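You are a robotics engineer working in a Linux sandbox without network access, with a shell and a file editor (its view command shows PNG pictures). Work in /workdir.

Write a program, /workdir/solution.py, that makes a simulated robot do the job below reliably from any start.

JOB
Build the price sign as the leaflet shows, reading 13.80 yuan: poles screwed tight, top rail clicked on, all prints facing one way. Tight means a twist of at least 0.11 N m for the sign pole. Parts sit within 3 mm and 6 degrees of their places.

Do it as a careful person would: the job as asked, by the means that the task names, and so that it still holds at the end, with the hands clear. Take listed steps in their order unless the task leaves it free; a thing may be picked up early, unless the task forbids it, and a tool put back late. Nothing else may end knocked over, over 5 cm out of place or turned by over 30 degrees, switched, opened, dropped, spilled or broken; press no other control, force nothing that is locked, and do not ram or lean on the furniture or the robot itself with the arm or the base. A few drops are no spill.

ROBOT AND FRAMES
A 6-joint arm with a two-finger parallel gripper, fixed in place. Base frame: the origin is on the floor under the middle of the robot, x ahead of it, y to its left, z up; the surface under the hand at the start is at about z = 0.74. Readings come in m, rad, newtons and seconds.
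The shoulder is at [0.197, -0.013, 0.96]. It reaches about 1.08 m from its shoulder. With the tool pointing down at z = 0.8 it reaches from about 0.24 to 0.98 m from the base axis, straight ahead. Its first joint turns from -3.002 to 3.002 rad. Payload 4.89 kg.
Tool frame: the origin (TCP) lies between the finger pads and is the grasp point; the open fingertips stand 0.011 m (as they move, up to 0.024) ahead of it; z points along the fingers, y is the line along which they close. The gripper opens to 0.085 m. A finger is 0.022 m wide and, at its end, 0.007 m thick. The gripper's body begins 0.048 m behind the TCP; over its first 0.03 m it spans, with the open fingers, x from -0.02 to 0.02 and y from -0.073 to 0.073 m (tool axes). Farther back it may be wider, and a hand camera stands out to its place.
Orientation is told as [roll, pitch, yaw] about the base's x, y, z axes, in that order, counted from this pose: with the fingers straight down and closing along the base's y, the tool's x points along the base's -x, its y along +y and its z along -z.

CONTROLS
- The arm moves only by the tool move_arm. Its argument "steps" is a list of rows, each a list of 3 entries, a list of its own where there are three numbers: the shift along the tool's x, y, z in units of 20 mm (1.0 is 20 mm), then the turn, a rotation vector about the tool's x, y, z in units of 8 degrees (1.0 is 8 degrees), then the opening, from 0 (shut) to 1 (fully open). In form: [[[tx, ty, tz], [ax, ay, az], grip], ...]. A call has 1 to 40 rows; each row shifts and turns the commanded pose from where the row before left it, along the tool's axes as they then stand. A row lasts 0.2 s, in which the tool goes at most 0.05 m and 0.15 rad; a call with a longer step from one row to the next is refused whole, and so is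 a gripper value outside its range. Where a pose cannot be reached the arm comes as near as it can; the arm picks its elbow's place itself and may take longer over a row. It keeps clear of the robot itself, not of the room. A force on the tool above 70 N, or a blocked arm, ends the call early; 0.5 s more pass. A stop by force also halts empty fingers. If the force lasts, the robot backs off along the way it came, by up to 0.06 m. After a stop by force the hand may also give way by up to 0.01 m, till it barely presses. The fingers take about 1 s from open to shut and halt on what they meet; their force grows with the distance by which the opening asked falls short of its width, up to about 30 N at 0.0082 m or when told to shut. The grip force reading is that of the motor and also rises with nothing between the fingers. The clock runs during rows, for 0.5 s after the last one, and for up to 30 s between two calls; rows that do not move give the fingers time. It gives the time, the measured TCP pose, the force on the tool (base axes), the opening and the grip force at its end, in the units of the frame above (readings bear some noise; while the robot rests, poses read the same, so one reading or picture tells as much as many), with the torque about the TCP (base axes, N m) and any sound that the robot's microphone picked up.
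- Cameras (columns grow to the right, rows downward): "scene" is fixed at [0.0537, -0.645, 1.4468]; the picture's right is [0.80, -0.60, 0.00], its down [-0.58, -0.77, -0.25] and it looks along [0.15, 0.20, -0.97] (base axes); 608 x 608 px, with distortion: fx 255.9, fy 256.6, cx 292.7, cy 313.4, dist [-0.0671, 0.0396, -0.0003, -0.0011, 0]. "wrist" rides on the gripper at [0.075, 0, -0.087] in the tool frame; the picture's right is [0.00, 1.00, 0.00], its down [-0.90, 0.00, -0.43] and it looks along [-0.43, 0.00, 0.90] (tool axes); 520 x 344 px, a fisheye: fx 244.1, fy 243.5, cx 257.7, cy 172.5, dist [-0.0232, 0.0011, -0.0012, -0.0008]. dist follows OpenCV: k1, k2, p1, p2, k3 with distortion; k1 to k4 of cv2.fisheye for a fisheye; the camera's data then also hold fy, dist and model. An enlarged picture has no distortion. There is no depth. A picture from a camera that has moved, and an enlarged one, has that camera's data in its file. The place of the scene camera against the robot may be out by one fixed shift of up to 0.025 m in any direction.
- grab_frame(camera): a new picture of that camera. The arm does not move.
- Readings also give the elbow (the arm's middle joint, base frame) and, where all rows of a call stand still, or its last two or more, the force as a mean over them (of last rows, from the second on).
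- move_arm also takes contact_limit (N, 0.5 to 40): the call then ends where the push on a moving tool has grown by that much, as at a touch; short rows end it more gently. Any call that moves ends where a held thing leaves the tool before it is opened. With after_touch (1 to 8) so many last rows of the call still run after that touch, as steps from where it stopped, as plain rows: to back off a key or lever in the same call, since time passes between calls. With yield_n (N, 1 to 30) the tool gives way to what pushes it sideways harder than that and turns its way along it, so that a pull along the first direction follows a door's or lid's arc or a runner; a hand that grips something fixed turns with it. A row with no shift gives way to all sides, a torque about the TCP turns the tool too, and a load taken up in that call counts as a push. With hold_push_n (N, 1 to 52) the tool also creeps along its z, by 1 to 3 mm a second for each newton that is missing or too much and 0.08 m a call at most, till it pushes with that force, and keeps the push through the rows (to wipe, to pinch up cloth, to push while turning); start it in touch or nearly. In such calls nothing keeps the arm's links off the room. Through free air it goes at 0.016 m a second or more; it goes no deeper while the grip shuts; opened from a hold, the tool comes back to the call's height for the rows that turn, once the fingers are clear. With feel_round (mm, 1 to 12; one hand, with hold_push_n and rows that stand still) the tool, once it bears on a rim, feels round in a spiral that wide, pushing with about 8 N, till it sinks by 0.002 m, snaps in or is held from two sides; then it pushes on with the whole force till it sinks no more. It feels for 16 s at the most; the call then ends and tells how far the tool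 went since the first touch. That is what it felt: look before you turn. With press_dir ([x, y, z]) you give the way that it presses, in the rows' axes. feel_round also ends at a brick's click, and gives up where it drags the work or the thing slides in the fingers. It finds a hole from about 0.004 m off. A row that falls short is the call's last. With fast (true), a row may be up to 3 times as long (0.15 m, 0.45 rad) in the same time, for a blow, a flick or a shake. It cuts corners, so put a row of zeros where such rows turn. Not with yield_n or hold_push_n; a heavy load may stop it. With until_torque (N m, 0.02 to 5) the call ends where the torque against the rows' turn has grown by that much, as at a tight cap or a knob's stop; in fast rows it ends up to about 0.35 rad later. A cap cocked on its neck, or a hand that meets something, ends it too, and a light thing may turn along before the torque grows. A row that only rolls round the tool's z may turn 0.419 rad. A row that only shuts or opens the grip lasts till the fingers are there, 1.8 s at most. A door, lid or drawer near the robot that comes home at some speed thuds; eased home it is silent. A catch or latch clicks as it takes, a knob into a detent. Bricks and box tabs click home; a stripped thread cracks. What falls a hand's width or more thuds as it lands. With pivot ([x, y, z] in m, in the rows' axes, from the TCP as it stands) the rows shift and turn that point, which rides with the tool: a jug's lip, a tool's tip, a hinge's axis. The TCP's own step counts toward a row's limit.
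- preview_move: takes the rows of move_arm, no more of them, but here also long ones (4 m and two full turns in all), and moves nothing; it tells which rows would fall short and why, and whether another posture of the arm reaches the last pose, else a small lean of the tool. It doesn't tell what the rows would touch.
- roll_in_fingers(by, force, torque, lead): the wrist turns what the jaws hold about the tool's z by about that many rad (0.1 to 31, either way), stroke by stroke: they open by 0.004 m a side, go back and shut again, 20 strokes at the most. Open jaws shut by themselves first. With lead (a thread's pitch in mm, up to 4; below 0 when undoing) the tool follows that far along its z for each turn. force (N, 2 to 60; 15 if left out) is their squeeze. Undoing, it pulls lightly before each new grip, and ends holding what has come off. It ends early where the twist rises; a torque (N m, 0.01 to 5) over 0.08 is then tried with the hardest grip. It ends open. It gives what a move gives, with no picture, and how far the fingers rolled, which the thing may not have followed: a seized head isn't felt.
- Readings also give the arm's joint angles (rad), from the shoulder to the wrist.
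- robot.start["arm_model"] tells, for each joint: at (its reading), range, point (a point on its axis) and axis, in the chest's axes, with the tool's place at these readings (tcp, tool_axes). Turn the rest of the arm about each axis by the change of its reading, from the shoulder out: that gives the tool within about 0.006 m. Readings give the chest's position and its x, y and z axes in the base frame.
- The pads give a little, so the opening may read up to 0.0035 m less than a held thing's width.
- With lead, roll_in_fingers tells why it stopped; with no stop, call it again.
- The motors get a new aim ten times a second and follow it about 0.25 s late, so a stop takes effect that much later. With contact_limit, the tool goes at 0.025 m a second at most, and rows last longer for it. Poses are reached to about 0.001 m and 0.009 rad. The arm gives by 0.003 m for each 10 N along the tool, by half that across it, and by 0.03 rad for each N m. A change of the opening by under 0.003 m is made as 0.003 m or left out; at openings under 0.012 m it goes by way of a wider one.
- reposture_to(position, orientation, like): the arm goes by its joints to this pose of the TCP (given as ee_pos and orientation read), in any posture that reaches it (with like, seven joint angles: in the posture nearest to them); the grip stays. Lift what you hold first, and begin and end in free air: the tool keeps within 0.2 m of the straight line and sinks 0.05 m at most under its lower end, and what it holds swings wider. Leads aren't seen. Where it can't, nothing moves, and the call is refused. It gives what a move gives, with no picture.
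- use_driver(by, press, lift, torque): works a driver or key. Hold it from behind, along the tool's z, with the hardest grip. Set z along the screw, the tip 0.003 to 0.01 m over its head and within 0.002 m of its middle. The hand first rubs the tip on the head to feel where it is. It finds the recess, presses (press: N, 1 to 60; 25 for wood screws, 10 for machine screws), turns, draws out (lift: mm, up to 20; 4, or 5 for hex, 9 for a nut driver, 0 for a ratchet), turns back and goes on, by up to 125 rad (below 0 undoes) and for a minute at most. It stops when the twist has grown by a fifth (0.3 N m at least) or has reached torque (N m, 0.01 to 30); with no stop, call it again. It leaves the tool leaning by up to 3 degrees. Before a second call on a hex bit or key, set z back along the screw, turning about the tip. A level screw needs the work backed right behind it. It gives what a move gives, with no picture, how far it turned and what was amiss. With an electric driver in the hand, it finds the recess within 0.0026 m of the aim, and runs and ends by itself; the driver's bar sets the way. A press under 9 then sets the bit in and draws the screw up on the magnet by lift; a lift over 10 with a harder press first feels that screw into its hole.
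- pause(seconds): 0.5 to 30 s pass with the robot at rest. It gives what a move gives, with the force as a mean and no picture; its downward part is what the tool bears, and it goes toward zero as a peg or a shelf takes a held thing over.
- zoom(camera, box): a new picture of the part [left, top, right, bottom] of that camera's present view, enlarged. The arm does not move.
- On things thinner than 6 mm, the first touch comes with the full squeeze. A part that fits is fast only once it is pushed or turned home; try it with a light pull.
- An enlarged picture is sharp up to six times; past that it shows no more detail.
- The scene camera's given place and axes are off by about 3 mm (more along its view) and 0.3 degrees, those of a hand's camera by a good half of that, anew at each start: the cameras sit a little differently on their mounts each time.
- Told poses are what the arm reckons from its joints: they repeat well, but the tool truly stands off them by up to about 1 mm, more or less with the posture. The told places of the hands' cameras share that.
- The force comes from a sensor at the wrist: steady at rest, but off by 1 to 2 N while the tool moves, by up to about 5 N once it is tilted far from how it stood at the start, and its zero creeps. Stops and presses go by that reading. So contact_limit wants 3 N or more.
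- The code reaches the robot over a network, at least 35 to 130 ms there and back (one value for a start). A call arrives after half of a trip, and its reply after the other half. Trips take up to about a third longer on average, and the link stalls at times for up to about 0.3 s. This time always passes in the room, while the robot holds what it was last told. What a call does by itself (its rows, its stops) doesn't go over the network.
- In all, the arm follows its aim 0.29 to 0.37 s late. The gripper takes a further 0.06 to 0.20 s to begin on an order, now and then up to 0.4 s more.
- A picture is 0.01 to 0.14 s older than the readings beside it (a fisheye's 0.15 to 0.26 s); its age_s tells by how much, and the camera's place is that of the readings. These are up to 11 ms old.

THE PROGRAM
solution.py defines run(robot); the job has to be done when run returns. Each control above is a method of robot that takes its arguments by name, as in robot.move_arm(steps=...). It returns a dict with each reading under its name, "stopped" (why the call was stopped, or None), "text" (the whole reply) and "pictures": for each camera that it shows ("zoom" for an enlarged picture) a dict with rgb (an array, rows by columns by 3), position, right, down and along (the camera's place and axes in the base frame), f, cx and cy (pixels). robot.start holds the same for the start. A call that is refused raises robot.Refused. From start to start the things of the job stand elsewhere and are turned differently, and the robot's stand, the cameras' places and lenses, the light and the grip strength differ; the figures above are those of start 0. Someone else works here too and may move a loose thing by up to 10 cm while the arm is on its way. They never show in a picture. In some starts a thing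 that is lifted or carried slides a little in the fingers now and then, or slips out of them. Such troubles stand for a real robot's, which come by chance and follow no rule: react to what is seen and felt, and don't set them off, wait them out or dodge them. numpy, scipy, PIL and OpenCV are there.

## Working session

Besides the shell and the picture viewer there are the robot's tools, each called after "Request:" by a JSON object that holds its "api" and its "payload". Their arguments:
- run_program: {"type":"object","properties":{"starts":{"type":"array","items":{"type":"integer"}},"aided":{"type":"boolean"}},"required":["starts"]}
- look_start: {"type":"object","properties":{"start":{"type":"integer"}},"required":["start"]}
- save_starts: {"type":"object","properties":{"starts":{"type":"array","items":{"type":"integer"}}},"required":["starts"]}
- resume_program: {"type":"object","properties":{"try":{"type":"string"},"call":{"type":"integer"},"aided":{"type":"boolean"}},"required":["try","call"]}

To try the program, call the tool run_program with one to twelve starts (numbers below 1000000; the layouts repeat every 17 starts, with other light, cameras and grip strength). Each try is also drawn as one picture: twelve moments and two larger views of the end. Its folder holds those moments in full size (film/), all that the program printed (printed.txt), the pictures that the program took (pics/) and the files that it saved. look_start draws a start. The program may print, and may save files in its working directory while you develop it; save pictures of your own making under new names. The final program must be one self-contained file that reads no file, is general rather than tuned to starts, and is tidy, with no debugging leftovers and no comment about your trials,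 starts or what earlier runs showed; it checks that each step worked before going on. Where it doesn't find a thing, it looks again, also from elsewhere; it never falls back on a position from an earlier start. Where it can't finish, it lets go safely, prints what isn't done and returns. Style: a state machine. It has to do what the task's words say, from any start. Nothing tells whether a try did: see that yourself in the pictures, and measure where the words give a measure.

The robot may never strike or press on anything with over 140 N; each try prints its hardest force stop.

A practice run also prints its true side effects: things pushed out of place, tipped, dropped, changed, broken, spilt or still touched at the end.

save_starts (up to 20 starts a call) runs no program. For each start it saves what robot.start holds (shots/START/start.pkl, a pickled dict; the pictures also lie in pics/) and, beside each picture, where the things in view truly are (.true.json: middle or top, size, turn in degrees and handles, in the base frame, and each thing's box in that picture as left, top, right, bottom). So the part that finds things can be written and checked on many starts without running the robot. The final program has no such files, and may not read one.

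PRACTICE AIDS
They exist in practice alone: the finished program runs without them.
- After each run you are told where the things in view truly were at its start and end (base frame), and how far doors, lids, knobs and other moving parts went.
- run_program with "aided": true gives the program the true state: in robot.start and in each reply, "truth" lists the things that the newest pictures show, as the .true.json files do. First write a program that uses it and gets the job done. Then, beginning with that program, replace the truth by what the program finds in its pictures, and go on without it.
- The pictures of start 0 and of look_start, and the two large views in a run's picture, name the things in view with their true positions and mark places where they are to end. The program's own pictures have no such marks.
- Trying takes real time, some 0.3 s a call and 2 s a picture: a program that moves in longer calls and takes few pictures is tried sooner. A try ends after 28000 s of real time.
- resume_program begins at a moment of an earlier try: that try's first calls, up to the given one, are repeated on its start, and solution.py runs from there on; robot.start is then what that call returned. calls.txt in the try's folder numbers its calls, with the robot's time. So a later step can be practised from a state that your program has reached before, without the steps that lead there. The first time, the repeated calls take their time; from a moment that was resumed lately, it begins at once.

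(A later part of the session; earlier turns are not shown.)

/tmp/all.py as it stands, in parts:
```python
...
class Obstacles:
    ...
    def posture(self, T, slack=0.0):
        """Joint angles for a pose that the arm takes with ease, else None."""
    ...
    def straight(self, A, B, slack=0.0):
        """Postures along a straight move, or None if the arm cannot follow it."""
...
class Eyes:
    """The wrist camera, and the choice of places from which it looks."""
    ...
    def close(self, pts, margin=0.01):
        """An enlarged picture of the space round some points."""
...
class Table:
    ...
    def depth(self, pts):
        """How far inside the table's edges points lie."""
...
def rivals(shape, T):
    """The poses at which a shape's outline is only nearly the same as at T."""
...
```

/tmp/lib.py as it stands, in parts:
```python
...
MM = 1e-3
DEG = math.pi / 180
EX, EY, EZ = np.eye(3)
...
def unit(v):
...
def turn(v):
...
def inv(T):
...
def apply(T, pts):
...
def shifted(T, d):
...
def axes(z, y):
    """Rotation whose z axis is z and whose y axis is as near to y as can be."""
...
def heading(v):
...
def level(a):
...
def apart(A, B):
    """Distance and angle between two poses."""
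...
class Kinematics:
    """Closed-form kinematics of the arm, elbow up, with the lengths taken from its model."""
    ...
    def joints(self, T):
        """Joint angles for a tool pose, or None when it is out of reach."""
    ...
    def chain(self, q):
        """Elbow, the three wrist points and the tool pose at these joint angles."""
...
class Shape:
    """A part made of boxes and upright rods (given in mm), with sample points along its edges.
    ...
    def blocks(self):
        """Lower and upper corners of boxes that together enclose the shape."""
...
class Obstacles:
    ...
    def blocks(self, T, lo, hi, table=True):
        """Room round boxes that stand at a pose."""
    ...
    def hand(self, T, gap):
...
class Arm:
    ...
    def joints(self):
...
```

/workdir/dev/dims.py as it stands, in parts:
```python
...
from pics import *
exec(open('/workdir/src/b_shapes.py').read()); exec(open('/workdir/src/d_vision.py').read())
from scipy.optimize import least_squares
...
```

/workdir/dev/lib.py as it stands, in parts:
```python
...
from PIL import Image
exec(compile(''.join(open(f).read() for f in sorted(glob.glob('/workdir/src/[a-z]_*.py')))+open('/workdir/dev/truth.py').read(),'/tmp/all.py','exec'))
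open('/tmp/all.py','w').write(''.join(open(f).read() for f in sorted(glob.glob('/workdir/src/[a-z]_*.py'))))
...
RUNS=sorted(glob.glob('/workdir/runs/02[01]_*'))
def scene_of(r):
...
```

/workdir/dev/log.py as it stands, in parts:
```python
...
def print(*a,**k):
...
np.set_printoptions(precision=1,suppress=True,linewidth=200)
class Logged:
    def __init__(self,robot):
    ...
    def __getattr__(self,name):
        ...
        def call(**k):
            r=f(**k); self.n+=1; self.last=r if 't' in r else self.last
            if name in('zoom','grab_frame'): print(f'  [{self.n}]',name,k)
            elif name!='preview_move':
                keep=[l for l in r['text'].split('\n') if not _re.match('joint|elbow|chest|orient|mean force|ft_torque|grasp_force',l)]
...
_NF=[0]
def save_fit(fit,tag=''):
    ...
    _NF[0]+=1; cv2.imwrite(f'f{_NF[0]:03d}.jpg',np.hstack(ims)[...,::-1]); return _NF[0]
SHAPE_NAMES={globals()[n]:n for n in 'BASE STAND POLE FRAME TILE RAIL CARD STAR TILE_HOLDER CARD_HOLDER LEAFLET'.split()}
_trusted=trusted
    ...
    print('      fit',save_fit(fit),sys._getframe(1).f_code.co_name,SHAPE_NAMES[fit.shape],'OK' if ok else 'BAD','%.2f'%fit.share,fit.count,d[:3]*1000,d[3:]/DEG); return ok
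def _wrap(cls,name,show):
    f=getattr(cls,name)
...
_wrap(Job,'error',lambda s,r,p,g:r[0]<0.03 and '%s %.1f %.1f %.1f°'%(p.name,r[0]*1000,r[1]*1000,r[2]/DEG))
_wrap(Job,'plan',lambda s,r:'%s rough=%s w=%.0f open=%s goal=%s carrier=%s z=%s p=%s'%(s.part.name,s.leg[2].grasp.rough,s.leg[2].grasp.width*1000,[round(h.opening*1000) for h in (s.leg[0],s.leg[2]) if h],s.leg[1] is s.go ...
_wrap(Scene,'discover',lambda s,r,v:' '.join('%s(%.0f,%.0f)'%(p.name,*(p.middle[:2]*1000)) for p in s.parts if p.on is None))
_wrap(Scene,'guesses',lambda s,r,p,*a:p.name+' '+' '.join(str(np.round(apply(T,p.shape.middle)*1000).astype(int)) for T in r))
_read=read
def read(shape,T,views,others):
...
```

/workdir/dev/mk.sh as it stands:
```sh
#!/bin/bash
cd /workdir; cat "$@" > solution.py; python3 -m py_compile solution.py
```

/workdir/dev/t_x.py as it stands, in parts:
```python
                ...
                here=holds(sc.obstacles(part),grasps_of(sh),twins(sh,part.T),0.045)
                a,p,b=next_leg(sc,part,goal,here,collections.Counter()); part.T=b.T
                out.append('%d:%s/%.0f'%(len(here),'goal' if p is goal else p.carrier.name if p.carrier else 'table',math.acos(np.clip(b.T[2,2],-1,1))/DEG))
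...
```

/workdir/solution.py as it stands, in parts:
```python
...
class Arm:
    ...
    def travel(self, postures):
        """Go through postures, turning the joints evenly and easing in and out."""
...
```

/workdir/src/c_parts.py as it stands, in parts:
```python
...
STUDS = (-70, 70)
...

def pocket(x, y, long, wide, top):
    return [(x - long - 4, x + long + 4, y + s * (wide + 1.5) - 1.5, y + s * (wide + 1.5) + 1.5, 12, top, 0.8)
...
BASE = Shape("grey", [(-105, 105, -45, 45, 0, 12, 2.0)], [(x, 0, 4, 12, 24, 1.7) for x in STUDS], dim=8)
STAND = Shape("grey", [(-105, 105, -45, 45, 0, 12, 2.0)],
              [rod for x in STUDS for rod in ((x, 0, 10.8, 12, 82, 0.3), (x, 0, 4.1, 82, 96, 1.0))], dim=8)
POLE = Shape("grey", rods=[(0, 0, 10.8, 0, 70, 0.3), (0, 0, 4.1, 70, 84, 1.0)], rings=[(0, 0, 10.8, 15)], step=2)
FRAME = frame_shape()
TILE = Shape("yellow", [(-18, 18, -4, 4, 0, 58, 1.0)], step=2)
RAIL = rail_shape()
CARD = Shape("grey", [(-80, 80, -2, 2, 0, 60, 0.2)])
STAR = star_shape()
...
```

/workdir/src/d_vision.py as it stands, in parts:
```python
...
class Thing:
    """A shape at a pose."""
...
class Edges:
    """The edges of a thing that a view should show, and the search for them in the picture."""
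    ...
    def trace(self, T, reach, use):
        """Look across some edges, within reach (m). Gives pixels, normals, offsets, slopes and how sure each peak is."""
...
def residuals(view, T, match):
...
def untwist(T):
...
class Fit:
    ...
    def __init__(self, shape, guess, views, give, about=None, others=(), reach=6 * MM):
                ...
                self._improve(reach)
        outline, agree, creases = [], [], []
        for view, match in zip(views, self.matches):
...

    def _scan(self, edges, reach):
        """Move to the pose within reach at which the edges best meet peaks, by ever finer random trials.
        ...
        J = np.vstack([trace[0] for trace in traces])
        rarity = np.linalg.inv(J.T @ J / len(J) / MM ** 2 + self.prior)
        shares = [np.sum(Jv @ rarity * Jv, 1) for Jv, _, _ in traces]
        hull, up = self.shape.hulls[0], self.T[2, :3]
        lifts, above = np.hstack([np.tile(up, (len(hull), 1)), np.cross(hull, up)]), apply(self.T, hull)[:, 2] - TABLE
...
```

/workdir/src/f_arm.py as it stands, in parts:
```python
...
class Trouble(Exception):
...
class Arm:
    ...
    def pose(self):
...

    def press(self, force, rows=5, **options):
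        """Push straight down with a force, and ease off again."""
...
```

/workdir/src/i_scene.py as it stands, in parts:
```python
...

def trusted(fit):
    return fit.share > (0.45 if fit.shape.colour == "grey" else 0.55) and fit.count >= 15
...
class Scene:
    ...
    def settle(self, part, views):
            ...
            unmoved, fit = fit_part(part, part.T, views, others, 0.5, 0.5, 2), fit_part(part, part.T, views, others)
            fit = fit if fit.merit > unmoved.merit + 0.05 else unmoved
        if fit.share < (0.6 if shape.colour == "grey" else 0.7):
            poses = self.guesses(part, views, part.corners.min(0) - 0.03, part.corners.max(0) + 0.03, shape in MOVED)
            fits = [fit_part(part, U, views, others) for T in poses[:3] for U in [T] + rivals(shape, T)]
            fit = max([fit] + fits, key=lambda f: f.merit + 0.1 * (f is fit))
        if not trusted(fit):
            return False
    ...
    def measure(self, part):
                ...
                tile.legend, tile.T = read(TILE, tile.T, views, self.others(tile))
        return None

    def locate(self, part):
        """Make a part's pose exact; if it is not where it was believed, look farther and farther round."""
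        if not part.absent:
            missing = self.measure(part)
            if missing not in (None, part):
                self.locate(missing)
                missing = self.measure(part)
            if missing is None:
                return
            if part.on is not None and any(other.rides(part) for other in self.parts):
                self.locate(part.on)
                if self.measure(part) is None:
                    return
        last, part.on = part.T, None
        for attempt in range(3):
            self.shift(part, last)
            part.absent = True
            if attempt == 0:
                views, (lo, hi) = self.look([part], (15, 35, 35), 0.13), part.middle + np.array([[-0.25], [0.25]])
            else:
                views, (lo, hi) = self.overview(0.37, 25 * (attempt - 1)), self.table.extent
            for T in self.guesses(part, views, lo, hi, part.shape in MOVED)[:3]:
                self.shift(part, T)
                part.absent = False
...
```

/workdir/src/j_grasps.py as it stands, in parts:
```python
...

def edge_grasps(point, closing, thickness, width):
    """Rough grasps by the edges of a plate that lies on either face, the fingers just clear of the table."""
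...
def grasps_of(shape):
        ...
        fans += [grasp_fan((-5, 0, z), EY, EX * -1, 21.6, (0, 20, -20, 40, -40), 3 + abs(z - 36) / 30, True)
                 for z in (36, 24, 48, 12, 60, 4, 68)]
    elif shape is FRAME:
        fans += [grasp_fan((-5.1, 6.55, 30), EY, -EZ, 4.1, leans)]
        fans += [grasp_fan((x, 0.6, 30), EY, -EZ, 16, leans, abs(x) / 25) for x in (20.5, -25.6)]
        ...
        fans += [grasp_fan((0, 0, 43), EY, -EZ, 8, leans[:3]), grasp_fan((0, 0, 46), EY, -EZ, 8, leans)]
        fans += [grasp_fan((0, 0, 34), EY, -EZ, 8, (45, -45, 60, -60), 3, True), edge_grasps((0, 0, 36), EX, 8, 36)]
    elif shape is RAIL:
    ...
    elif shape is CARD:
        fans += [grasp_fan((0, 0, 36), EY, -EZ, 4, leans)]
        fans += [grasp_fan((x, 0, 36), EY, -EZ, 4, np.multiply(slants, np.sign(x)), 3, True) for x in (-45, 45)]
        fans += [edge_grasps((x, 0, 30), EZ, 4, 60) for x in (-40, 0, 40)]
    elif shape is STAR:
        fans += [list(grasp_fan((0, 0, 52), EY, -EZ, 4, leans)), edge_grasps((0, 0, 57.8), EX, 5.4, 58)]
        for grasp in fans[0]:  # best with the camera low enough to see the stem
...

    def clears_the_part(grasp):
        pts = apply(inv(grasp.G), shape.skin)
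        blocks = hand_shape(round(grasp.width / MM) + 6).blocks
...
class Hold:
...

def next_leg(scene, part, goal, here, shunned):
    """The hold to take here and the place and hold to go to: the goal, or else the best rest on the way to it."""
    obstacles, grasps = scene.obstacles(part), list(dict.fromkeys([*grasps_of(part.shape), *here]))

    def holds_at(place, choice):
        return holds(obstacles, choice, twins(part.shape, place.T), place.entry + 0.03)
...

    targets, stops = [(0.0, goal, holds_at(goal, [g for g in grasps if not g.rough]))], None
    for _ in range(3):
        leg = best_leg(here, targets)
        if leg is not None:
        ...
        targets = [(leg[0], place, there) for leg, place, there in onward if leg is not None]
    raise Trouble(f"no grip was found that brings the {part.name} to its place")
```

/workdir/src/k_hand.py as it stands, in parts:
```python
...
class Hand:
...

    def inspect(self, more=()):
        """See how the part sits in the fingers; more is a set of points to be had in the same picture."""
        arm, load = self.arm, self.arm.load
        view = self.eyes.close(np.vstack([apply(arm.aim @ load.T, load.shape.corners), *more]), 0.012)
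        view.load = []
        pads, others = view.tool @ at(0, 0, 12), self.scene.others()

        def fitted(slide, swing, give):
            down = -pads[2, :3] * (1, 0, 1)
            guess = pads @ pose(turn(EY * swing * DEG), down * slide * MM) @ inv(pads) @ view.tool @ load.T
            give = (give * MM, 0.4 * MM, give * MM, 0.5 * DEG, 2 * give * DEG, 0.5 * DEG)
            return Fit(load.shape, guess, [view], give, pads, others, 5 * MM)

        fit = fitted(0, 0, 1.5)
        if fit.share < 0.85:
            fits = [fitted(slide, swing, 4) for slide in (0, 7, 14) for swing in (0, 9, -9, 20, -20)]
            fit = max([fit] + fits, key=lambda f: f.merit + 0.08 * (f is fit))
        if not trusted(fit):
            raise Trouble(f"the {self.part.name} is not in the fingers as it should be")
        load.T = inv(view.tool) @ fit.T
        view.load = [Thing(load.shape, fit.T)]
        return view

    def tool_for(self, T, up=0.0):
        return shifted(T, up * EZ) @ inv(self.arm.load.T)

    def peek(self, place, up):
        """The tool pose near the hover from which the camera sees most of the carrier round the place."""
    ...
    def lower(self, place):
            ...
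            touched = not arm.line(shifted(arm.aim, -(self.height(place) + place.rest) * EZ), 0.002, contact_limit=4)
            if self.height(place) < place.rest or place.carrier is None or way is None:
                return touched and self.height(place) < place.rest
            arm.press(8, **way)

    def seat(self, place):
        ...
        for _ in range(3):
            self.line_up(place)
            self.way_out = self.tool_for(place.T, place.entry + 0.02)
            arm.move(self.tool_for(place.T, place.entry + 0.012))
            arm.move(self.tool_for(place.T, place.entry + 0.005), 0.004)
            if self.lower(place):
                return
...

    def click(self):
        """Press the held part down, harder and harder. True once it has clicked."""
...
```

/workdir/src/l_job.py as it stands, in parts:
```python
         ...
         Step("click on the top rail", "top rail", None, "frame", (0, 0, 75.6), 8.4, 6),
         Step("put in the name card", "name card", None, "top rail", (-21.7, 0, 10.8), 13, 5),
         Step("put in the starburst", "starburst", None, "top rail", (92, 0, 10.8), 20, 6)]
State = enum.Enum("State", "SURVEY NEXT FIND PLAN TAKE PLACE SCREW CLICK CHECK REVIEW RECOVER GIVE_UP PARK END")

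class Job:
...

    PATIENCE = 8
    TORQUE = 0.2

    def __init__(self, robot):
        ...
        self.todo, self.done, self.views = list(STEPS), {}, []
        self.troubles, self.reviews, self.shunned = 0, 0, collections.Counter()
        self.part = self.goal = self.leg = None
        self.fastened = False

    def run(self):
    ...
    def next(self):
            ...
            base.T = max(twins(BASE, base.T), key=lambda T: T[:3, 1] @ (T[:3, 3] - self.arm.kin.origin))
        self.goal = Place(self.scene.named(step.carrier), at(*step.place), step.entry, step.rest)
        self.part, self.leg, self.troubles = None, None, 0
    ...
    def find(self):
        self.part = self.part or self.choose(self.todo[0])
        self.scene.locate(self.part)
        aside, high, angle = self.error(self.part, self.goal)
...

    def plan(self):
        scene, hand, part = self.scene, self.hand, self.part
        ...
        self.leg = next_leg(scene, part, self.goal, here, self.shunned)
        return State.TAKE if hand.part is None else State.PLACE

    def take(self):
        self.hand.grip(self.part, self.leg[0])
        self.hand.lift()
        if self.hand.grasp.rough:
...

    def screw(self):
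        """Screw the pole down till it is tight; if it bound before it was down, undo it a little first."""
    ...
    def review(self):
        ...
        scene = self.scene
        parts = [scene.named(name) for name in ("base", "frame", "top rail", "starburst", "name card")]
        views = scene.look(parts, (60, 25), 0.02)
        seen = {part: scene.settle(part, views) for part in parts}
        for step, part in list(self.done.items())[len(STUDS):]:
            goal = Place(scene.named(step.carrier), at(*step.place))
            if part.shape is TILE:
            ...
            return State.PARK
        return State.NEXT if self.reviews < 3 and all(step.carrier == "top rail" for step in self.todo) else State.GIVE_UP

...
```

```bash
cd /workdir; cp -r src src_032; python3 - <<'E'
import sys; sys.path.insert(0,'/workdir/dev'); from sub import *
# compound shape
sub('c_parts.py','''def pocket(x, y, long, wide, top):''','''def stacked(below, above, z):
    """Two shapes as one, the second standing z (mm) higher."""
    heights = {"boxes": (0, 0, 0, 0, z, z, 0), "rods": (0, 0, 0, z, z, 0), "rings": (0, 0, 0, z)}
    return Shape(below.colour, **{kind: np.vstack([getattr(below, kind) / MM, getattr(above, kind) / MM + lift])
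                                  for kind, lift in heights.items()})


def pocket(x, y, long, wide, top):''')
sub('c_parts.py','''CARD = Shape(''','''CLOSED_FRAME = stacked(FRAME, RAIL, 75.6)
CARD = Shape(''')
# firmness
cut('d_vision.py','''        outline, agree, creases = [], [], []''','''    def _scan(''','''        r, J, _, scale = map(np.concatenate, zip(*(residuals(v, self.T, m) for v, m in zip(views, self.matches))))
        weight, kind = (np.concatenate([match[k] for match in self.matches]) for k in (3, 4))
        near, outline = (weight > 0) & (np.abs(r) < 0.45 * MM + 0.8 / scale), kind == Edges.OUTLINE
        self.count, self.expected = int(np.sum(near & outline)), int(np.sum(outline))
        self.share = self.count / max(self.expected, 1)
        self.merit = self.share + 0.5 * np.sum(near & ~outline) / max(np.sum(~outline), 1)
        telling = self._telling(J) * np.where(outline, 1, 0.5)
        self.firm = float(telling @ near / (telling.sum() + 1e-9))

    def _telling(self, J):
        """For each edge, how much it tells that the others do not."""
        return np.sum(J @ np.linalg.inv(J.T @ J / max(len(J), 1) / MM ** 2 + self.prior) * J, 1)

''')
sub('d_vision.py','''        rarity = np.linalg.inv(J.T @ J / len(J) / MM ** 2 + self.prior)
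        shares = [np.sum(Jv @ rarity * Jv, 1) for Jv, _, _ in traces]
''','''        shares = np.split(self._telling(J), np.cumsum([len(trace[0]) for trace in traces])[:-1])
''')
# grasps
sub('j_grasps.py','''                 for z in (36, 24, 48, 12, 60, 4, 68)]
''','''                 for z in (36, 24, 48, 12, 60, 4, 68)]
        fans += [grasp_fan((5, 0, 35), EZ, -EX, 70, (0,), 6, True)]
''')
sub('j_grasps.py','''3, True), edge_grasps((0, 0, 36), EX, 8, 36)]''','''3, True)]
        fans += [edge_grasps((0, 0, z), EX, 8, 36) for z in (36, 22)] + [edge_grasps((0, 0, 29), EZ, 8, 58)]''')
sub('j_grasps.py','''        fans += [grasp_fan((0, 0, 36), EY, -EZ, 4, leans)]
''','''        fans += [camera_low(grasp_fan((0, 0, 36), EY, -EZ, 4, leans), 0.26)]
''')
cut('j_grasps.py','''        fans += [list(grasp_fan((0, 0, 52)''','''
    def clears_the_part''','''        fans += [camera_low(grasp_fan((0, 0, 52), EY, -EZ, 4, leans), 0.55)]
        fans += [edge_grasps((0, 0, 57.8), turn(EY * a * DEG) @ EX, 5.4, 58) for a in (0, 30, -30)]
''')
sub('j_grasps.py','''def edge_grasps(''','''def camera_low(grasps, dip):
    """The grasps, preferring those at which the camera's side dips enough for it to see the part's lower end."""
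    return (Grasp(g.G, g.width, 6 * abs(g.G[2, 0] + dip), g.rough) for g in grasps)


def edge_grasps(''')
sub('j_grasps.py','''or else the best rest on the way to it."""''','''or else the best rest on the way to it.

    None if no series of holds leads there.
    """''')
cut('j_grasps.py','''    raise Trouble(f"no grip was found''',None,'''    return None


def drags(obstacles, table, part):
    """Ways to draw a part into the open with the shut fingertips on top of it, best first: the hold and the shift."""
    shape, pts, touches = part.shape, apply(part.T, part.shape.skin), []
    k = (shape.high - shape.low).argmax()
    for aside in (0, 0.3, -0.3):
        aim = part.middle + aside * (shape.high - shape.low)[k] * part.T[:3, k]
        top = pts[(pts[:, 2] - np.linalg.norm((pts - aim)[:, :2], axis=1)).argmax()]
        fans = (grasp_fan(top / MM, level(a * math.pi / 6), -EZ, 0, (0, 25, -25, 45, -45), 6 * abs(aside)) for a in range(6))
        touches += [Grasp(inv(part.T) @ g.G, 0, g.cost, True) for g in itertools.chain(*fans)]
    here = sorted(holds(obstacles, touches, [part.T], 0.01).values(), key=lambda hold: hold.cost + hold.grasp.cost)

    def gain(way):
        path = [shifted(part.T, s * way + MM * EZ) for s in (0, 0.2, 0.4, 0.7, 1)]
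        rooms = [min(obstacles.blocks(T, *shape.blocks, table=False), table.depth(apply(T, shape.corners)).min()) for T in path]
        return rooms[-1] + 0.3 * rooms[1] + 3 * min(min(rooms[1:]) - min(rooms[0], 0), 0)

    for way in sorted((0.05 * level(a * math.pi / 8) for a in range(16)), key=gain, reverse=True)[:6]:
        for hold in here:
            if all(Hold(obstacles, hold.grasp, shifted(part.T, s * way), 0.01).cost is not None for s in (0.3, 0.6, 1)):
                yield hold, way
                break
''')
# arm
cut('f_arm.py','''    def press(''','''    def screw(''','''    def press(self, force, way=(0, 0, 0), **options):
        """Push straight down with a force, sliding along a way if one is given, and ease off again."""
        down, rows = (-self.aim[2, :3]).tolist(), 5 + int(np.linalg.norm(way) / 0.0025)
        path = [shifted(self.aim, np.multiply(way, s)) for s in np.linspace(0, 1, rows)]
        self.follow(path, hold_push_n=force, press_dir=down, **options)
        self.follow([self.aim] * 5, hold_push_n=2, press_dir=down)
        self.aim = self.pose

''')
# hand
cut('k_hand.py','''    def inspect(''','''    def tool_for(''','''    def inspect(self, more=()):
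        """See how the part sits in the fingers; more is a set of points to be had in the same picture."""
        arm, load, others = self.arm, self.arm.load, self.scene.others()
        corners = apply(arm.aim @ load.T, load.shape.corners)

        def fitted(view, slide, swing, give):
            pads = view.tool @ at(0, 0, 12)
            down = -pads[2, :3] * (1, 0, 1)
            move = pose(turn(EY * swing * DEG), (down * slide[0] + np.cross(down, EY) * slide[1]) * MM)
            give = (give * MM, 0.4 * MM, give * MM, 0.5 * DEG, 2 * give * DEG, 0.5 * DEG)
            return Fit(load.shape, pads @ move @ inv(pads) @ view.tool @ load.T, [view], give, pads, others, 5 * MM)

        for margin, slides, swings in ((0.015, ((0, 0), (7, 0), (14, 0), (3, 6), (3, -6)), (0, 9, -9, 20, -20)),
                                       (0.05, ((0, 0), (10, 0)), (32, -32, 46, -46, 60, -60, 75, -75, 90, -90))):
            view = self.eyes.close(np.vstack([corners, *more]), margin)
            view.load = []
            fit = fitted(view, (0, 0), 0, 1.5)
            if fit.share < 0.85 or fit.firm < 0.75:
                fits = [fitted(view, slide, swing, 4) for slide in slides for swing in swings]
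                fit = max([fit] + fits, key=lambda f: (f.merit + f.firm + 0.12 * (f is fit)) * min(1, f.count / 20))
            if trusted(fit):
                load.T = inv(view.tool) @ fit.T
                view.load = [Thing(load.shape, fit.T)]
                return view
        raise Trouble(f"the {self.part.name} is not in the fingers as it should be")

''')
sub('k_hand.py','''            if self.height(place) < place.rest or place.carrier is None or way is None:
                return touched and self.height(place) < place.rest
''','''            if self.height(place) < place.rest or place.carrier is None or way is None:
                return place.carrier is None or touched and self.height(place) < place.rest
''')
sub('k_hand.py','''            self.line_up(place)
''','''            self.line_up(place)
            slid, swung = apart(inv(arm.load.T), self.grasp.G)
            if slid > 6 * MM or swung > 12 * DEG:
                raise Trouble(f"the {self.part.name} has shifted in the fingers")
''')
sub('k_hand.py','''    def click(self):''','''    def drag(self, part, hold, way):
        """Draw a part along a way with the shut fingertips on top of it."""
        arm, tool = self.arm, part.T @ hold.grasp.G
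        arm.grip(0)
        self.come_to(tool @ pose(p=-Hold.BACK * EZ))
        self.way_out, self.opening = arm.aim, 0
        arm.move(shifted(tool, 0.01 * EZ), 0.01)
        arm.line(shifted(tool, -0.004 * EZ), 0.002, contact_limit=4)
        arm.press(6, way)
        part.T, part.on, self.way_out = shifted(part.T, way), None, shifted(self.way_out, way)
        self.withdraw()

    def click(self):''')
# scene
sub('i_scene.py','''                self.locate(part.on)
                if self.measure(part) is None:
                    return
''','''                self.locate(part.on)
                self.measure(part)
                return
''')
sub('i_scene.py','''            fit = fit if fit.merit > unmoved.merit + 0.05 else unmoved
''','''            fit = fit if fit.merit + fit.firm > unmoved.merit + unmoved.firm + (0.35 if shape is TILE else 0.12) else unmoved
''')
sub('i_scene.py','''            fits = [fit_part(part, U, views, others) for T in poses[:3] for U in [T] + rivals(shape, T)]
''','''            fits = [fit_part(part, U, views, others) for T in poses[:3] for U in [T] + rivals(shape, T)]
            fits += [fit_part(part, part.T @ at(x, 0, 6), views, others, reach=9) for x in (-6, 0, 6) if part.on is not None]
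''')
# job
sub('l_job.py','''"top rail", (-21.7, 0, 10.8), 13, 5)''','''"frame", (-21.7, 0, 86.4), 13, 5)''')
sub('l_job.py','''"top rail", (92, 0, 10.8), 20, 6)''','''"frame", (92, 0, 86.4), 20, 6)''')
sub('l_job.py','PLAN TAKE PLACE','PLAN DRAG TAKE PLACE')
sub('l_job.py','    PATIENCE = 8\n','    PATIENCE = 12\n')
sub('l_job.py','''        self.goal = Place(self.scene.named(step.carrier)''','''        if step.part == "name card":
            self.scene.parts = [part for part in self.scene.parts if part.shape is not RAIL]
            self.scene.named("frame").shape = CLOSED_FRAME
        self.goal = Place(self.scene.named(step.carrier)''')
sub('l_job.py','''        return State.TAKE if hand.part is None else State.PLACE
''','''        self.troubles += 0.5
        if self.troubles > self.PATIENCE:
            return State.GIVE_UP
        if self.leg is not None:
            return State.TAKE if hand.part is None else State.PLACE
        if hand.part is None:
            return State.DRAG
        hand.set_aside()
        return State.FIND

    def drag(self):
        """No grip will do where the part lies: draw it into the open, each time by another way."""
        ways = list(itertools.islice(drags(self.scene.obstacles(self.part), self.scene.table, self.part), 3))
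        if not ways:
            raise Trouble(f"the {self.part.name} cannot be got at")
        self.hand.drag(self.part, *ways[self.shunned[State.DRAG] % len(ways)])
        self.shunned[State.DRAG] += 1
        return State.FIND
''')
sub('l_job.py','''("base", "frame", "top rail", "starburst", "name card")''','''("base", "frame", "starburst", "name card")''')
sub('l_job.py','''        for step, part in list(self.done.items())[len(STUDS):]:
''','''        for step, part in [(step, part) for step, part in self.done.items() if part in scene.parts]:
''')
sub('l_job.py','''all(step.carrier == "top rail" for step in self.todo)''','''all(step in STEPS[-2:] for step in self.todo)''')

# logger
f='/workdir/dev/log.py'
sub(f,"""self.last=r if 't' in r else self.last
""","""self.last=r if 't' in r else self.last
            if name in('zoom','grab_frame'): _TRUTH[:]=r.get('truth',[])
""")
sub(f,"class Logged:","_TRUTH=[]\nclass Logged:")
sub(f,"'BASE STAND POLE","'CLOSED_FRAME BASE STAND POLE")
cut(f,"def trusted(fit):","def _wrap(","""_TN={BASE:'sign base',STAND:'sign base',FRAME:'price frame',CLOSED_FRAME:'price frame',CARD:'name card',STAR:'starburst',POLE:'pole',RAIL:'top rail',TILE:' tile'}
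def true_of(shape,T,truth):
    m=apply(T,{STAND:BASE,CLOSED_FRAME:FRAME}.get(shape,shape).middle)
    c=[t for t in truth if _TN.get(shape,'?') in t['name']]
    if not c: return ''
    t=min(c,key=lambda t:np.linalg.norm(t['centre']-m)); e=(m-t['centre'])@T[:3,:3]*1000
    return 'ERR%s %s tilt %.0f/%s'%('!' if np.linalg.norm(e)>3.5 else '',e,math.acos(np.clip(T[2,2],-1,1))/DEG,t['tilt'])
def trusted(fit):
    import sys
    ok=_trusted(fit); d=untwist(inv(fit.guess)@fit.T)
    print('      fit',save_fit(fit),sys._getframe(1).f_code.co_name,SHAPE_NAMES[fit.shape],'OK' if ok else 'BAD','%.2f %.2f'%(fit.share,fit.firm),fit.count,d[:3]*1000,d[3:]/DEG,true_of(fit.shape,fit.T,_TRUTH)); return ok
_SNAP=open('snaps.pkl','wb'); _VIEWS=[]
_view=Eyes._view
def _v(self,picture):
    v=_view(self,picture); v.call=self.robot.n; v.truth=list(_TRUTH); _VIEWS[:]=_VIEWS[-3:]+[v]; return v
Eyes._view=_v
def _snap(cls,name):
    f=getattr(cls,name)
    def g(self,*a):
        sc=self if cls is Scene else self.scene; arm=sc.arm; ix=lambda p:sc.parts.index(p) if p in sc.parts else None
        pl=lambda p:p and (ix(p.carrier),p.offset,p.entry,p.rest)
        d=dict(tag=name,nf=_NF[0]+1,call=arm.robot.n,parts=[(p.name,SHAPE_NAMES[p.shape],p.T,ix(p.on),p.legend,p.absent,pl(p.home)) for p in sc.parts],
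               fix=sc.eyes.camera.fix,tint=sc.eyes.camera.tint,mount=sc.eyes.mount,table=(sc.table.T,sc.table.half,sc.table.walls),aim=arm.aim,gap=arm.gap,
               load=arm.load and (SHAPE_NAMES[arm.load.shape],arm.load.T),part=ix(a[0] if cls is Scene else self.part),goal=pl(getattr(self,'goal',None)))
        try: return f(self,*a)
        finally:
            vs=a[1] if cls is Scene else [v for v in _VIEWS if v.call>d['call']]
            d['views']=[(v.call,v.tool,v.gap,[(SHAPE_NAMES[t.shape],t.T) for t in v.load],v.truth) for v in vs]
            _pk.dump(d,_SNAP); _SNAP.flush()
    setattr(cls,name,g)
for _c,_n in ((Scene,'settle'),(Scene,'guesses'),(Hand,'inspect'),(Job,'plan')): _snap(_c,_n)
""")
sub(f,"lambda s,r:'%s rough=","lambda s,r:s.leg and '%s rough=")
sub(f,"_read=read","_wrap(Hand,'drag',lambda s,r,p,h,w:'%s z=%s way %s'%(p.name,(h.T@h.grasp.G)[:3,2],w*1000))\n_read=read")
E
cat > dev/t_poles.py <<'E'
exec(open('/workdir/dev/lib.py').read())
kin=Kinematics(pickle.load(open('/workdir/shots/18/start.pkl','rb')))
class A: pass
for r in RUNS:
    try: d,sc=scene_of(r)
    except Exception as e: print(r,e); continue
    st=int(r.split('start')[1].split('_')[0]); 
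    f=f'/workdir/shots/{st}/start.pkl'
    import os
    sc.arm=A(); sc.arm.kin=Kinematics(pickle.load(open(f,'rb'))) if os.path.exists(f) else kin
    base=sc.named('base'); out=[]
    for p in [p for p in sc.parts if p.shape is POLE]:
        p.T=grounded(POLE,p.T,p.middle+EZ)
        here=holds(sc.obstacles(p),grasps_of(POLE),twins(POLE,p.T),0.045)
        leg=next_leg(sc,p,Place(base,at(-70,0,12),12,8),here,collections.Counter())
        out.append('%s n=%d %s'%(np.round(p.middle*1000),len(here),'DRAG %d'%len(list(drags(sc.obstacles(p),sc.table,p))) if leg is None else 'w%.0f %s'%(leg[0].grasp.width*1000,'goal' if leg[1].carrier else 'rest')))
    print(st,st%17,os.path.exists(f),out,flush=True)
E
timeout 550 python3 dev/t_poles.py
```

```text
18 1 True ['[367. 584. 751.] n=99 w22 goal', '[529. 690. 753.] n=38 w22 rest']
17 0 True ['[ 293. -702.  751.] n=86 w22 goal', '[ 114. -879.  751.] n=58 w22 goal']
20 3 True ['[779. 473. 755.] n=86 w22 goal', '[571. 479. 751.] n=100 w22 goal']
22 5 True ['[698. 509. 751.] n=36 w22 goal', '[300. 545. 753.] n=104 w22 goal']
24 7 True ['[404. 331. 751.] n=97 w22 goal', '[835. 663. 751.] n=0 DRAG 0']
26 9 True ['[ 888. -170.  751.] n=10 w22 rest', '[767.  34. 751.] n=89 w22 goal']
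27 10 True ['[795. 449. 751.] n=34 w22 rest', '[765. 598. 753.] n=3 w22 rest']
30 13 True ['[825. 505. 758.] n=8 w22 goal', '[482. 406. 753.] n=101 w22 goal']
32 15 True ['[626. 733. 751.] n=33 w22 rest', '[623. 574. 751.] n=43 w22 goal']
```

```bash
cd /workdir; cat > dev/t_z.py <<'E'
exec(open('/workdir/dev/lib.py').read())
class A: pass
r=[r for r in RUNS if 'start24' in r][0]; d,sc=scene_of(r); sc.arm=A(); kin=sc.arm.kin=Kinematics(pickle.load(open('/workdir/shots/24/start.pkl','rb')))
print(kin.origin,kin.upper,kin.fore,kin.knuckle,kin.hand, sc.table.walls)
p=[p for p in sc.parts if p.shape is POLE][1]; p.T=grounded(POLE,p.T,p.middle+EZ); fr=sc.named('frame')
print('pole',p.middle,p.T[:3,2],'frame',fr.middle,fr.T[:3,0],np.linalg.norm((p.middle-kin.origin)[:2]),heading(p.middle-kin.origin)/DEG)
ob=sc.obstacles(p)
for tilt in (0,10,20,30,45):
    z=-EZ*math.cos(tilt*DEG)+unit((p.middle-kin.origin)*(1,1,0))*math.sin(tilt*DEG)
    q=kin.joints(pose(axes(z,p.T[:3,2]),p.middle)); print(tilt,q)
for but in ([],[fr],[sc.named('card holder'),sc.named('name card'),sc.named('starburst')]):
    here=holds(sc.obstacles(p,*but),grasps_of(POLE),twins(POLE,p.T),0.045); print(len(here),sum(not g.rough for g in here))
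print(len(holds(sc.obstacles(fr),grasps_of(FRAME),[fr.T],0.045)))
E
python3 dev/t_z.py; ls runs/032_start24*/ | tail -8; python3 dev/fm.py 032_start24 800 1 m0
```

```text
[ 0.06 -0.    0.96] 0.4249960881602642 0.39198009784897997 0.10002415999999997 0.24196869999999998 [(array([0., 1., 0.]), np.float64(0.9720000000000002)), (array([ 1., -0., -0.]), np.float64(1.1400000000000001)), (array([-1.,  0.,  0.]), np.float64(0.14999999999999997))]
pole [0.83 0.66 0.75] [ 0.96 -0.27  0.  ] frame [0.77 0.62 0.78] [ 1.   -0.03 -0.  ] 1.020098498193801 40.573870049280124
0 None
10 None
20 None
30 [0.56 1.46 0.36 2.34 1.5  2.48]
45 [0.55 1.4  0.65 2.83 1.46 2.58]
0 0
1 0
0 0
32
f031.jpg
f032.jpg
film
film.png
log.txt
pics
printed.txt
solution.py
```

View /workdir/pics/m.png

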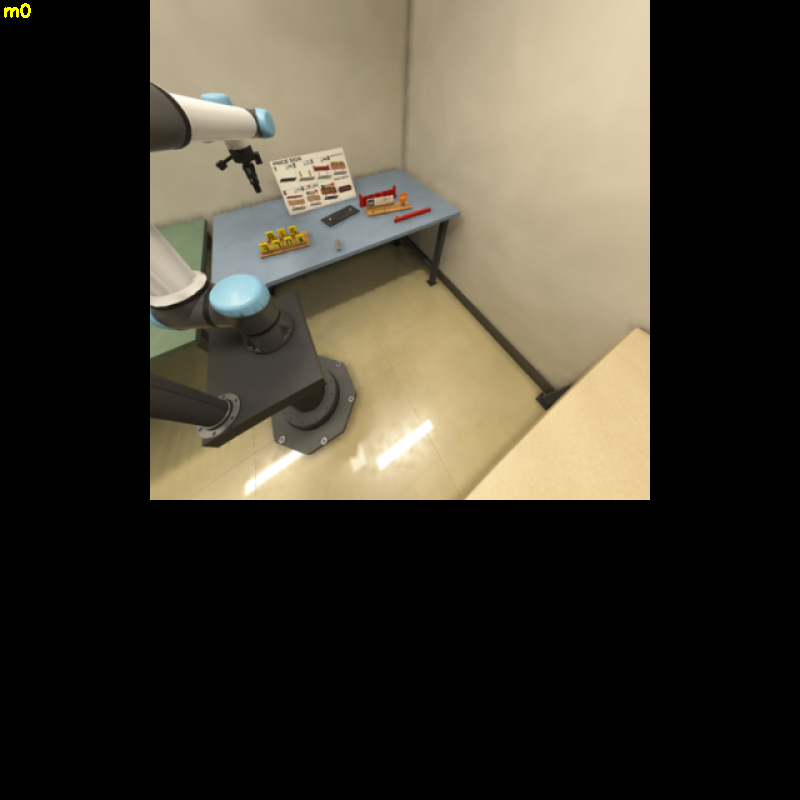

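```bash
cd /workdir; python3 - <<'E'
import sys; sys.path.insert(0,'/workdir/dev'); from sub import *
sub('j_grasps.py','''        fans += [grasp_fan((5, 0, 35), EZ, -EX, 70, (0,), 6, True)]
''','''        fans += [grasp_fan(5 * level(a * DEG) + 35 * EZ, EZ, -level(a * DEG), 70, (0,), 6, True) for a in (0, 35, -35)]
''')
cut('j_grasps.py','def next_leg(','''    def holds_at(''','''def next_leg(scene, part, goals, here, shunned):
    """The hold to take here and the place and hold to go to: one of the goals, or else the best rest on the way there.

    None if no series of holds leads there.
    """
    obstacles, grasps = scene.obstacles(part), list(dict.fromkeys([*grasps_of(part.shape), *here]))

''')
sub('j_grasps.py','''    targets, stops = [(0.0, goal, holds_at(goal, [g for g in grasps if not g.rough]))], None
    for _ in range(3):
''','''    stops = None
    targets = [(0.0, goal, holds_at(goal, [g for g in grasps if not g.rough or goal.carrier is None])) for goal in goals]
    for _ in range(3 if here else 0):
''')
sub('l_job.py','PLAN DRAG TAKE','PLAN CLEAR DRAG TAKE')
sub('l_job.py','''        self.part = self.part or self.choose(self.todo[0])
''','''        if self.part is None or self.part.name != self.todo[0].part:
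            self.part = self.choose(self.todo[0])
''')
cut('l_job.py','    def plan(self):','    def drag(self):','''    def way_for(self, part):
        """The next leg for the step's part towards its goal, or for any other part towards a bare spot."""
        scene, hand, obstacles = self.scene, self.hand, self.scene.obstacles(part)
        if hand.part is None:
            here = holds(obstacles, grasps_of(part.shape), twins(part.shape, part.T), hand.LIFT)
        else:
            hand.grasp = Grasp(inv(self.arm.load.T), hand.grasp.width, 0, hand.grasp.rough or self.misses >= 2)
            here = {hand.grasp: None}
        goals = [self.goal]
        if part.name != self.todo[0].part:
            goals = [place for place in rests(scene, part, obstacles)
                     if place.T[2, 2] > 0.9 and np.linalg.norm(place.T[:3, 3] - part.T[:3, 3]) > 0.1]
        return next_leg(scene, part, goals, here, self.shunned)

    def plan(self):
        self.troubles += 0.5
        if self.troubles > self.PATIENCE:
            return State.GIVE_UP
        self.leg = self.way_for(self.part)
        if self.leg is not None:
            return State.TAKE if self.hand.part is None else State.PLACE
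        if self.hand.part is None:
            return State.CLEAR
        self.hand.set_aside()
        return State.FIND

    def clear(self):
        """No grip will do where the part lies. If the loose frame or rail is what hinders, move that first."""
        for other in self.scene.others(self.part):
            if other.shape in (FRAME, RAIL) and other not in self.done.values():
                other.absent = True
                hinders = self.way_for(self.part) is not None
                other.absent = False
                if hinders:
                    self.part = other
                    self.scene.locate(other)
                    return State.PLAN
        return State.DRAG

''')
sub('l_job.py','''"""No grip will do where the part lies: draw it into the open, each time by another way."""''','''"""Draw the part into the open, each time by another way."""''')
sub('l_job.py','''        self.hand.grip(self.part, self.leg[0])
''','''        self.misses = 0
        self.hand.grip(self.part, self.leg[0])
''')
sub('l_job.py','''        self.leg = None
        hand.withdraw()
''','''        self.leg, self.misses = None, self.misses + 1
        hand.withdraw()
''')
sub('l_job.py','''        self.troubles, self.reviews, self.shunned = 0, 0, collections.Counter()
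''','''        self.troubles, self.misses, self.reviews, self.shunned = 0, 0, 0, collections.Counter()
''')
sub('dev/t_poles.py'.replace('dev','/workdir/dev'),"Place(base,at(-70,0,12),12,8),","[Place(base,at(-70,0,12),12,8)],")
sub('/workdir/dev/t_x.py',"next_leg(sc,part,goal,","next_leg(sc,part,[goal],")
E
python3 dev/t_z.py | tail -4; python3 - <<'E'
import pickle,glob,numpy as np
o={}
for f in glob.glob('/workdir/shots/*/start.pkl'):
    s=pickle.load(open(f,'rb')); n=int(f.split('/')[-2]); o[n]=np.round(np.array(s['chest position'])+s['arm_model']['point'][0],2)[:2].tolist()
print({k:o[k] for k in sorted(o)})
E
cat > dev/drop.py <<'E'

def prepare(job):
    import random
    rng=random.Random(int(sum(job.robot.start['ee_pos'])*1e4)+int(job.robot.start['pictures']['wrist']['rgb'].sum())%9973)
    arm=job.arm; dropped=set(); follow=arm.follow; travel=arm.travel
    def t(postures):
        step=job.todo[0] if job.todo else None
        if arm.load is None or step in dropped or job.hand.part is None or job.leg is None: return travel(postures)
        dropped.add(step)
        if rng.random()>CHANCE.get(step.part,0.7): return travel(postures)
        def f(path,**k):
            n=min(len(path),rng.choice((0,2,3,4,5,6,8,10,13)))
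            if n: follow(path[:n])
            arm.follow=follow; print('INJECT: drop',step.words,n,len(path))
            arm.grip(arm.gap+0.012); arm.robot.pause(seconds=1); arm.grip(0)
            raise Trouble('the part slipped out of the fingers')
        arm.follow=f
        try: travel(postures)
        finally: arm.follow=follow
    arm.travel=t
CHANCE={'pole':0.5,'tile':0.35,'frame':0.7,'top rail':0.8,'name card':0.9,'starburst':0.9}
E
dev/mk.sh src/[a-l]_*.py dev/log.py dev/drop.py; python3 -m pyflakes solution.py 2>/dev/null | head; timeout 500 python3 dev/t_x.py | awk '{printf "%s | ", $0} NR%3==0 {print ""}'
```

```text
0 0
2 0
0 0
32
{0: [0.06, 0.0], 1: [0.06, -0.0], 2: [0.06, 0.0], 3: [0.06, 0.0], 4: [0.06, 0.0], 5: [0.06, 0.0], 6: [0.06, -0.0], 7: [0.06, 0.0], 8: [0.06, -0.0], 9: [0.06, -0.0], 10: [0.06, -0.0], 11: [0.06, 0.0], 12: [0.06, 0.0], 13: [0.06, 0.0], 14: [0.06, -0.0], 15: [0.06, 0.0], 16: [0.06, -0.0], 17: [0.06, -0.0], 18: [0.06, -0.0], 19: [0.06, 0.0], 20: [0.06, 0.0], 21: [0.06, -0.0], 22: [0.06, 0.0], 23: [0.06, -0.0], 24: [0.06, -0.0], 25: [0.06, -0.0], 26: [0.06, 0.0], 27: [0.06, -0.0], 28: [0.06, -0.0], 29: [0.06, 0.0], 30: [0.06, -0.0], 31: [0.06, -0.0], 32: [0.06, -0.0], 33: [0.06, -0.0], 34: [0.06, -0.0], 35: [0.06, 0.0], 36: [0.06, 0.0]}
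118 76 | 129 108 | 88 68 | 
155 153 | 94 80 | 74 60 | 
tile 0 ['16:table/0', '35:goal/0'] 9.8s | tile 60 ['19:table/0', '35:goal/0'] 10.8s | tile 120 ['26:table/0', '35:goal/0'] 9.7s | 
tile 180 ['16:table/90', '19:table/0', '26:goal/0'] 19.8s | tile 240 ['19:table/0', '35:goal/0'] 12.0s | tile 300 ['26:table/0', '35:goal/0'] 8.6s | 
name card 0 ['30:card holder/90', '25:goal/0'] 4.5s | name card 60 ['20:card holder/90', '25:goal/0'] 4.6s | name card 120 ['17:card holder/90', '25:goal/0'] 3.9s | 
name card 180 ['30:card holder/90', '25:goal/0'] 4.9s | name card 240 ['20:card holder/90', '25:goal/0'] 5.4s | name card 300 ['17:table/90', '15:card holder/90', '25:goal/0'] 11.4s | 
starburst 0 ['15:card holder/0', '18:goal/0'] 6.9s | starburst 60 ['23:card holder/0', '18:goal/0'] 6.9s | starburst 120 ['24:card holder/0', '18:goal/0'] 6.9s | 
starburst 180 ['15:table/90', '25:card holder/0', '18:goal/0'] 14.4s | starburst 240 ['22:card holder/0', '18:goal/0'] 7.4s | starburst 300 ['26:card holder/0', '18:goal/0'] 6.3s | 
top rail 0 ['42:table/0', '29:goal/0'] 10.4s | top rail 60 ['41:table/0', '41:goal/0'] 10.6s | top rail 120 ['32:table/90', '47:table/0', '29:goal/0'] 18.9s | 
top rail 180 ['40:table/90', '47:table/0', '29:goal/0'] 16.6s | top rail 240 ['34:table/0', '41:goal/0'] 6.3s | top rail 300 ['35:table/0', '27:goal/0'] 5.2s | 
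frame 0 ['10:table/0', '69:goal/0'] 7.5s | frame 60 ['14:table/0', '77:goal/0'] 4.7s | frame 120 ['4:table/96', '10:table/0', '79:goal/0'] 10.9s | 
frame 180 ['6:table/96', '11:table/0', '80:goal/0'] 9.8s | frame 240 ['8:table/0', '77:goal/0'] 4.3s | frame 300 ['14:table/0', '101:goal/0'] 6.3s | 
```

```bash
cd /workdir; cat >> dev/t_z.py <<'E'
ob=sc.obstacles(p,fr); C=collections.Counter()
for g,T in itertools.product(grasps_of(POLE),twins(POLE,p.T)):
    tool=T@g.G; before=shifted(tool,-0.045*tool[:3,2]); q=ob.posture(tool)
    if tool[2,2]>-0.25: why='flat'
    elif q is None: why='reach' if kin.joints(tool) is None else 'posture'
    else:
        ways=ob.straight(before,tool),ob.straight(tool,shifted(tool,0.045*EZ))
        if None in ways: why='straight'
        elif min(ob.arm(q) for q in (ways[0][0],q,ways[1][-1]))<0.006: why='links'
        elif ob.hand(tool,g.width)<0.0004: why='hand'
        elif Hold(ob,g,T,0.045).cost is None: why='open'
        else: why='OK'; print(g.width,tool[:3,2],q,Hold(ob,g,T,0.045).cost)
        if g.width>0.05: print('   ',why,tool[:3,2],tool[:3,0],q)
    C[why]+=1
print(C)
fr.absent=True; leg=next_leg(sc,p,[Place(sc.named('base'),at(-70,0,12),12,8)],holds(ob,grasps_of(POLE),twins(POLE,p.T),0.045),collections.Counter()); print(leg and (leg[0].grasp.width,leg[1].T))
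E
python3 dev/t_z.py | tail -n +12
```

```text
0.07 [ 0.13  0.48 -0.87] [0.49 1.44 0.32 2.13 1.2  2.4 ] 1.596076774141245
    OK [ 0.13  0.48 -0.87] [0.23 0.83 0.5 ] [0.49 1.44 0.32 2.13 1.2  2.4 ]
    links [ 0.13  0.48 -0.87] [-0.23 -0.83 -0.5 ] [ 0.49  1.44  0.32  2.13  1.2  -0.74]
0.07 [ 0.15  0.55 -0.82] [0.47 1.39 0.47 2.3  1.13 2.41] 1.3086625667623317
    OK [ 0.15  0.55 -0.82] [0.22 0.79 0.57] [0.47 1.39 0.47 2.3  1.13 2.41]
    links [ 0.2   0.74 -0.64] [0.17 0.62 0.77] [0.43 1.38 0.67 2.7  0.94 2.49]
    links [ 0.24  0.87 -0.42] [0.11 0.41 0.91] [0.39 1.5  0.63 3.05 0.77 2.64]
    links [ 0.15  0.55 -0.82] [-0.22 -0.79 -0.57] [ 0.47  1.39  0.47  2.3   1.13 -0.73]
    links [ 0.2   0.74 -0.64] [-0.17 -0.62 -0.77] [ 0.43  1.38  0.67  2.7   0.94 -0.66]
    links [ 0.24  0.87 -0.42] [-0.11 -0.41 -0.91] [ 0.39  1.5   0.63  3.05  0.77 -0.5 ]
Counter({'reach': 512, 'hand': 50, 'flat': 10, 'posture': 10, 'links': 6, 'OK': 2})
(0.07, array([[-0.71, -0.  ,  0.71,  0.54],
       [ 0.71, -0.  ,  0.71,  0.38],
       [ 0.  ,  1.  ,  0.  ,  0.75],
       [ 0.  ,  0.  ,  0.  ,  1.  ]]))
```

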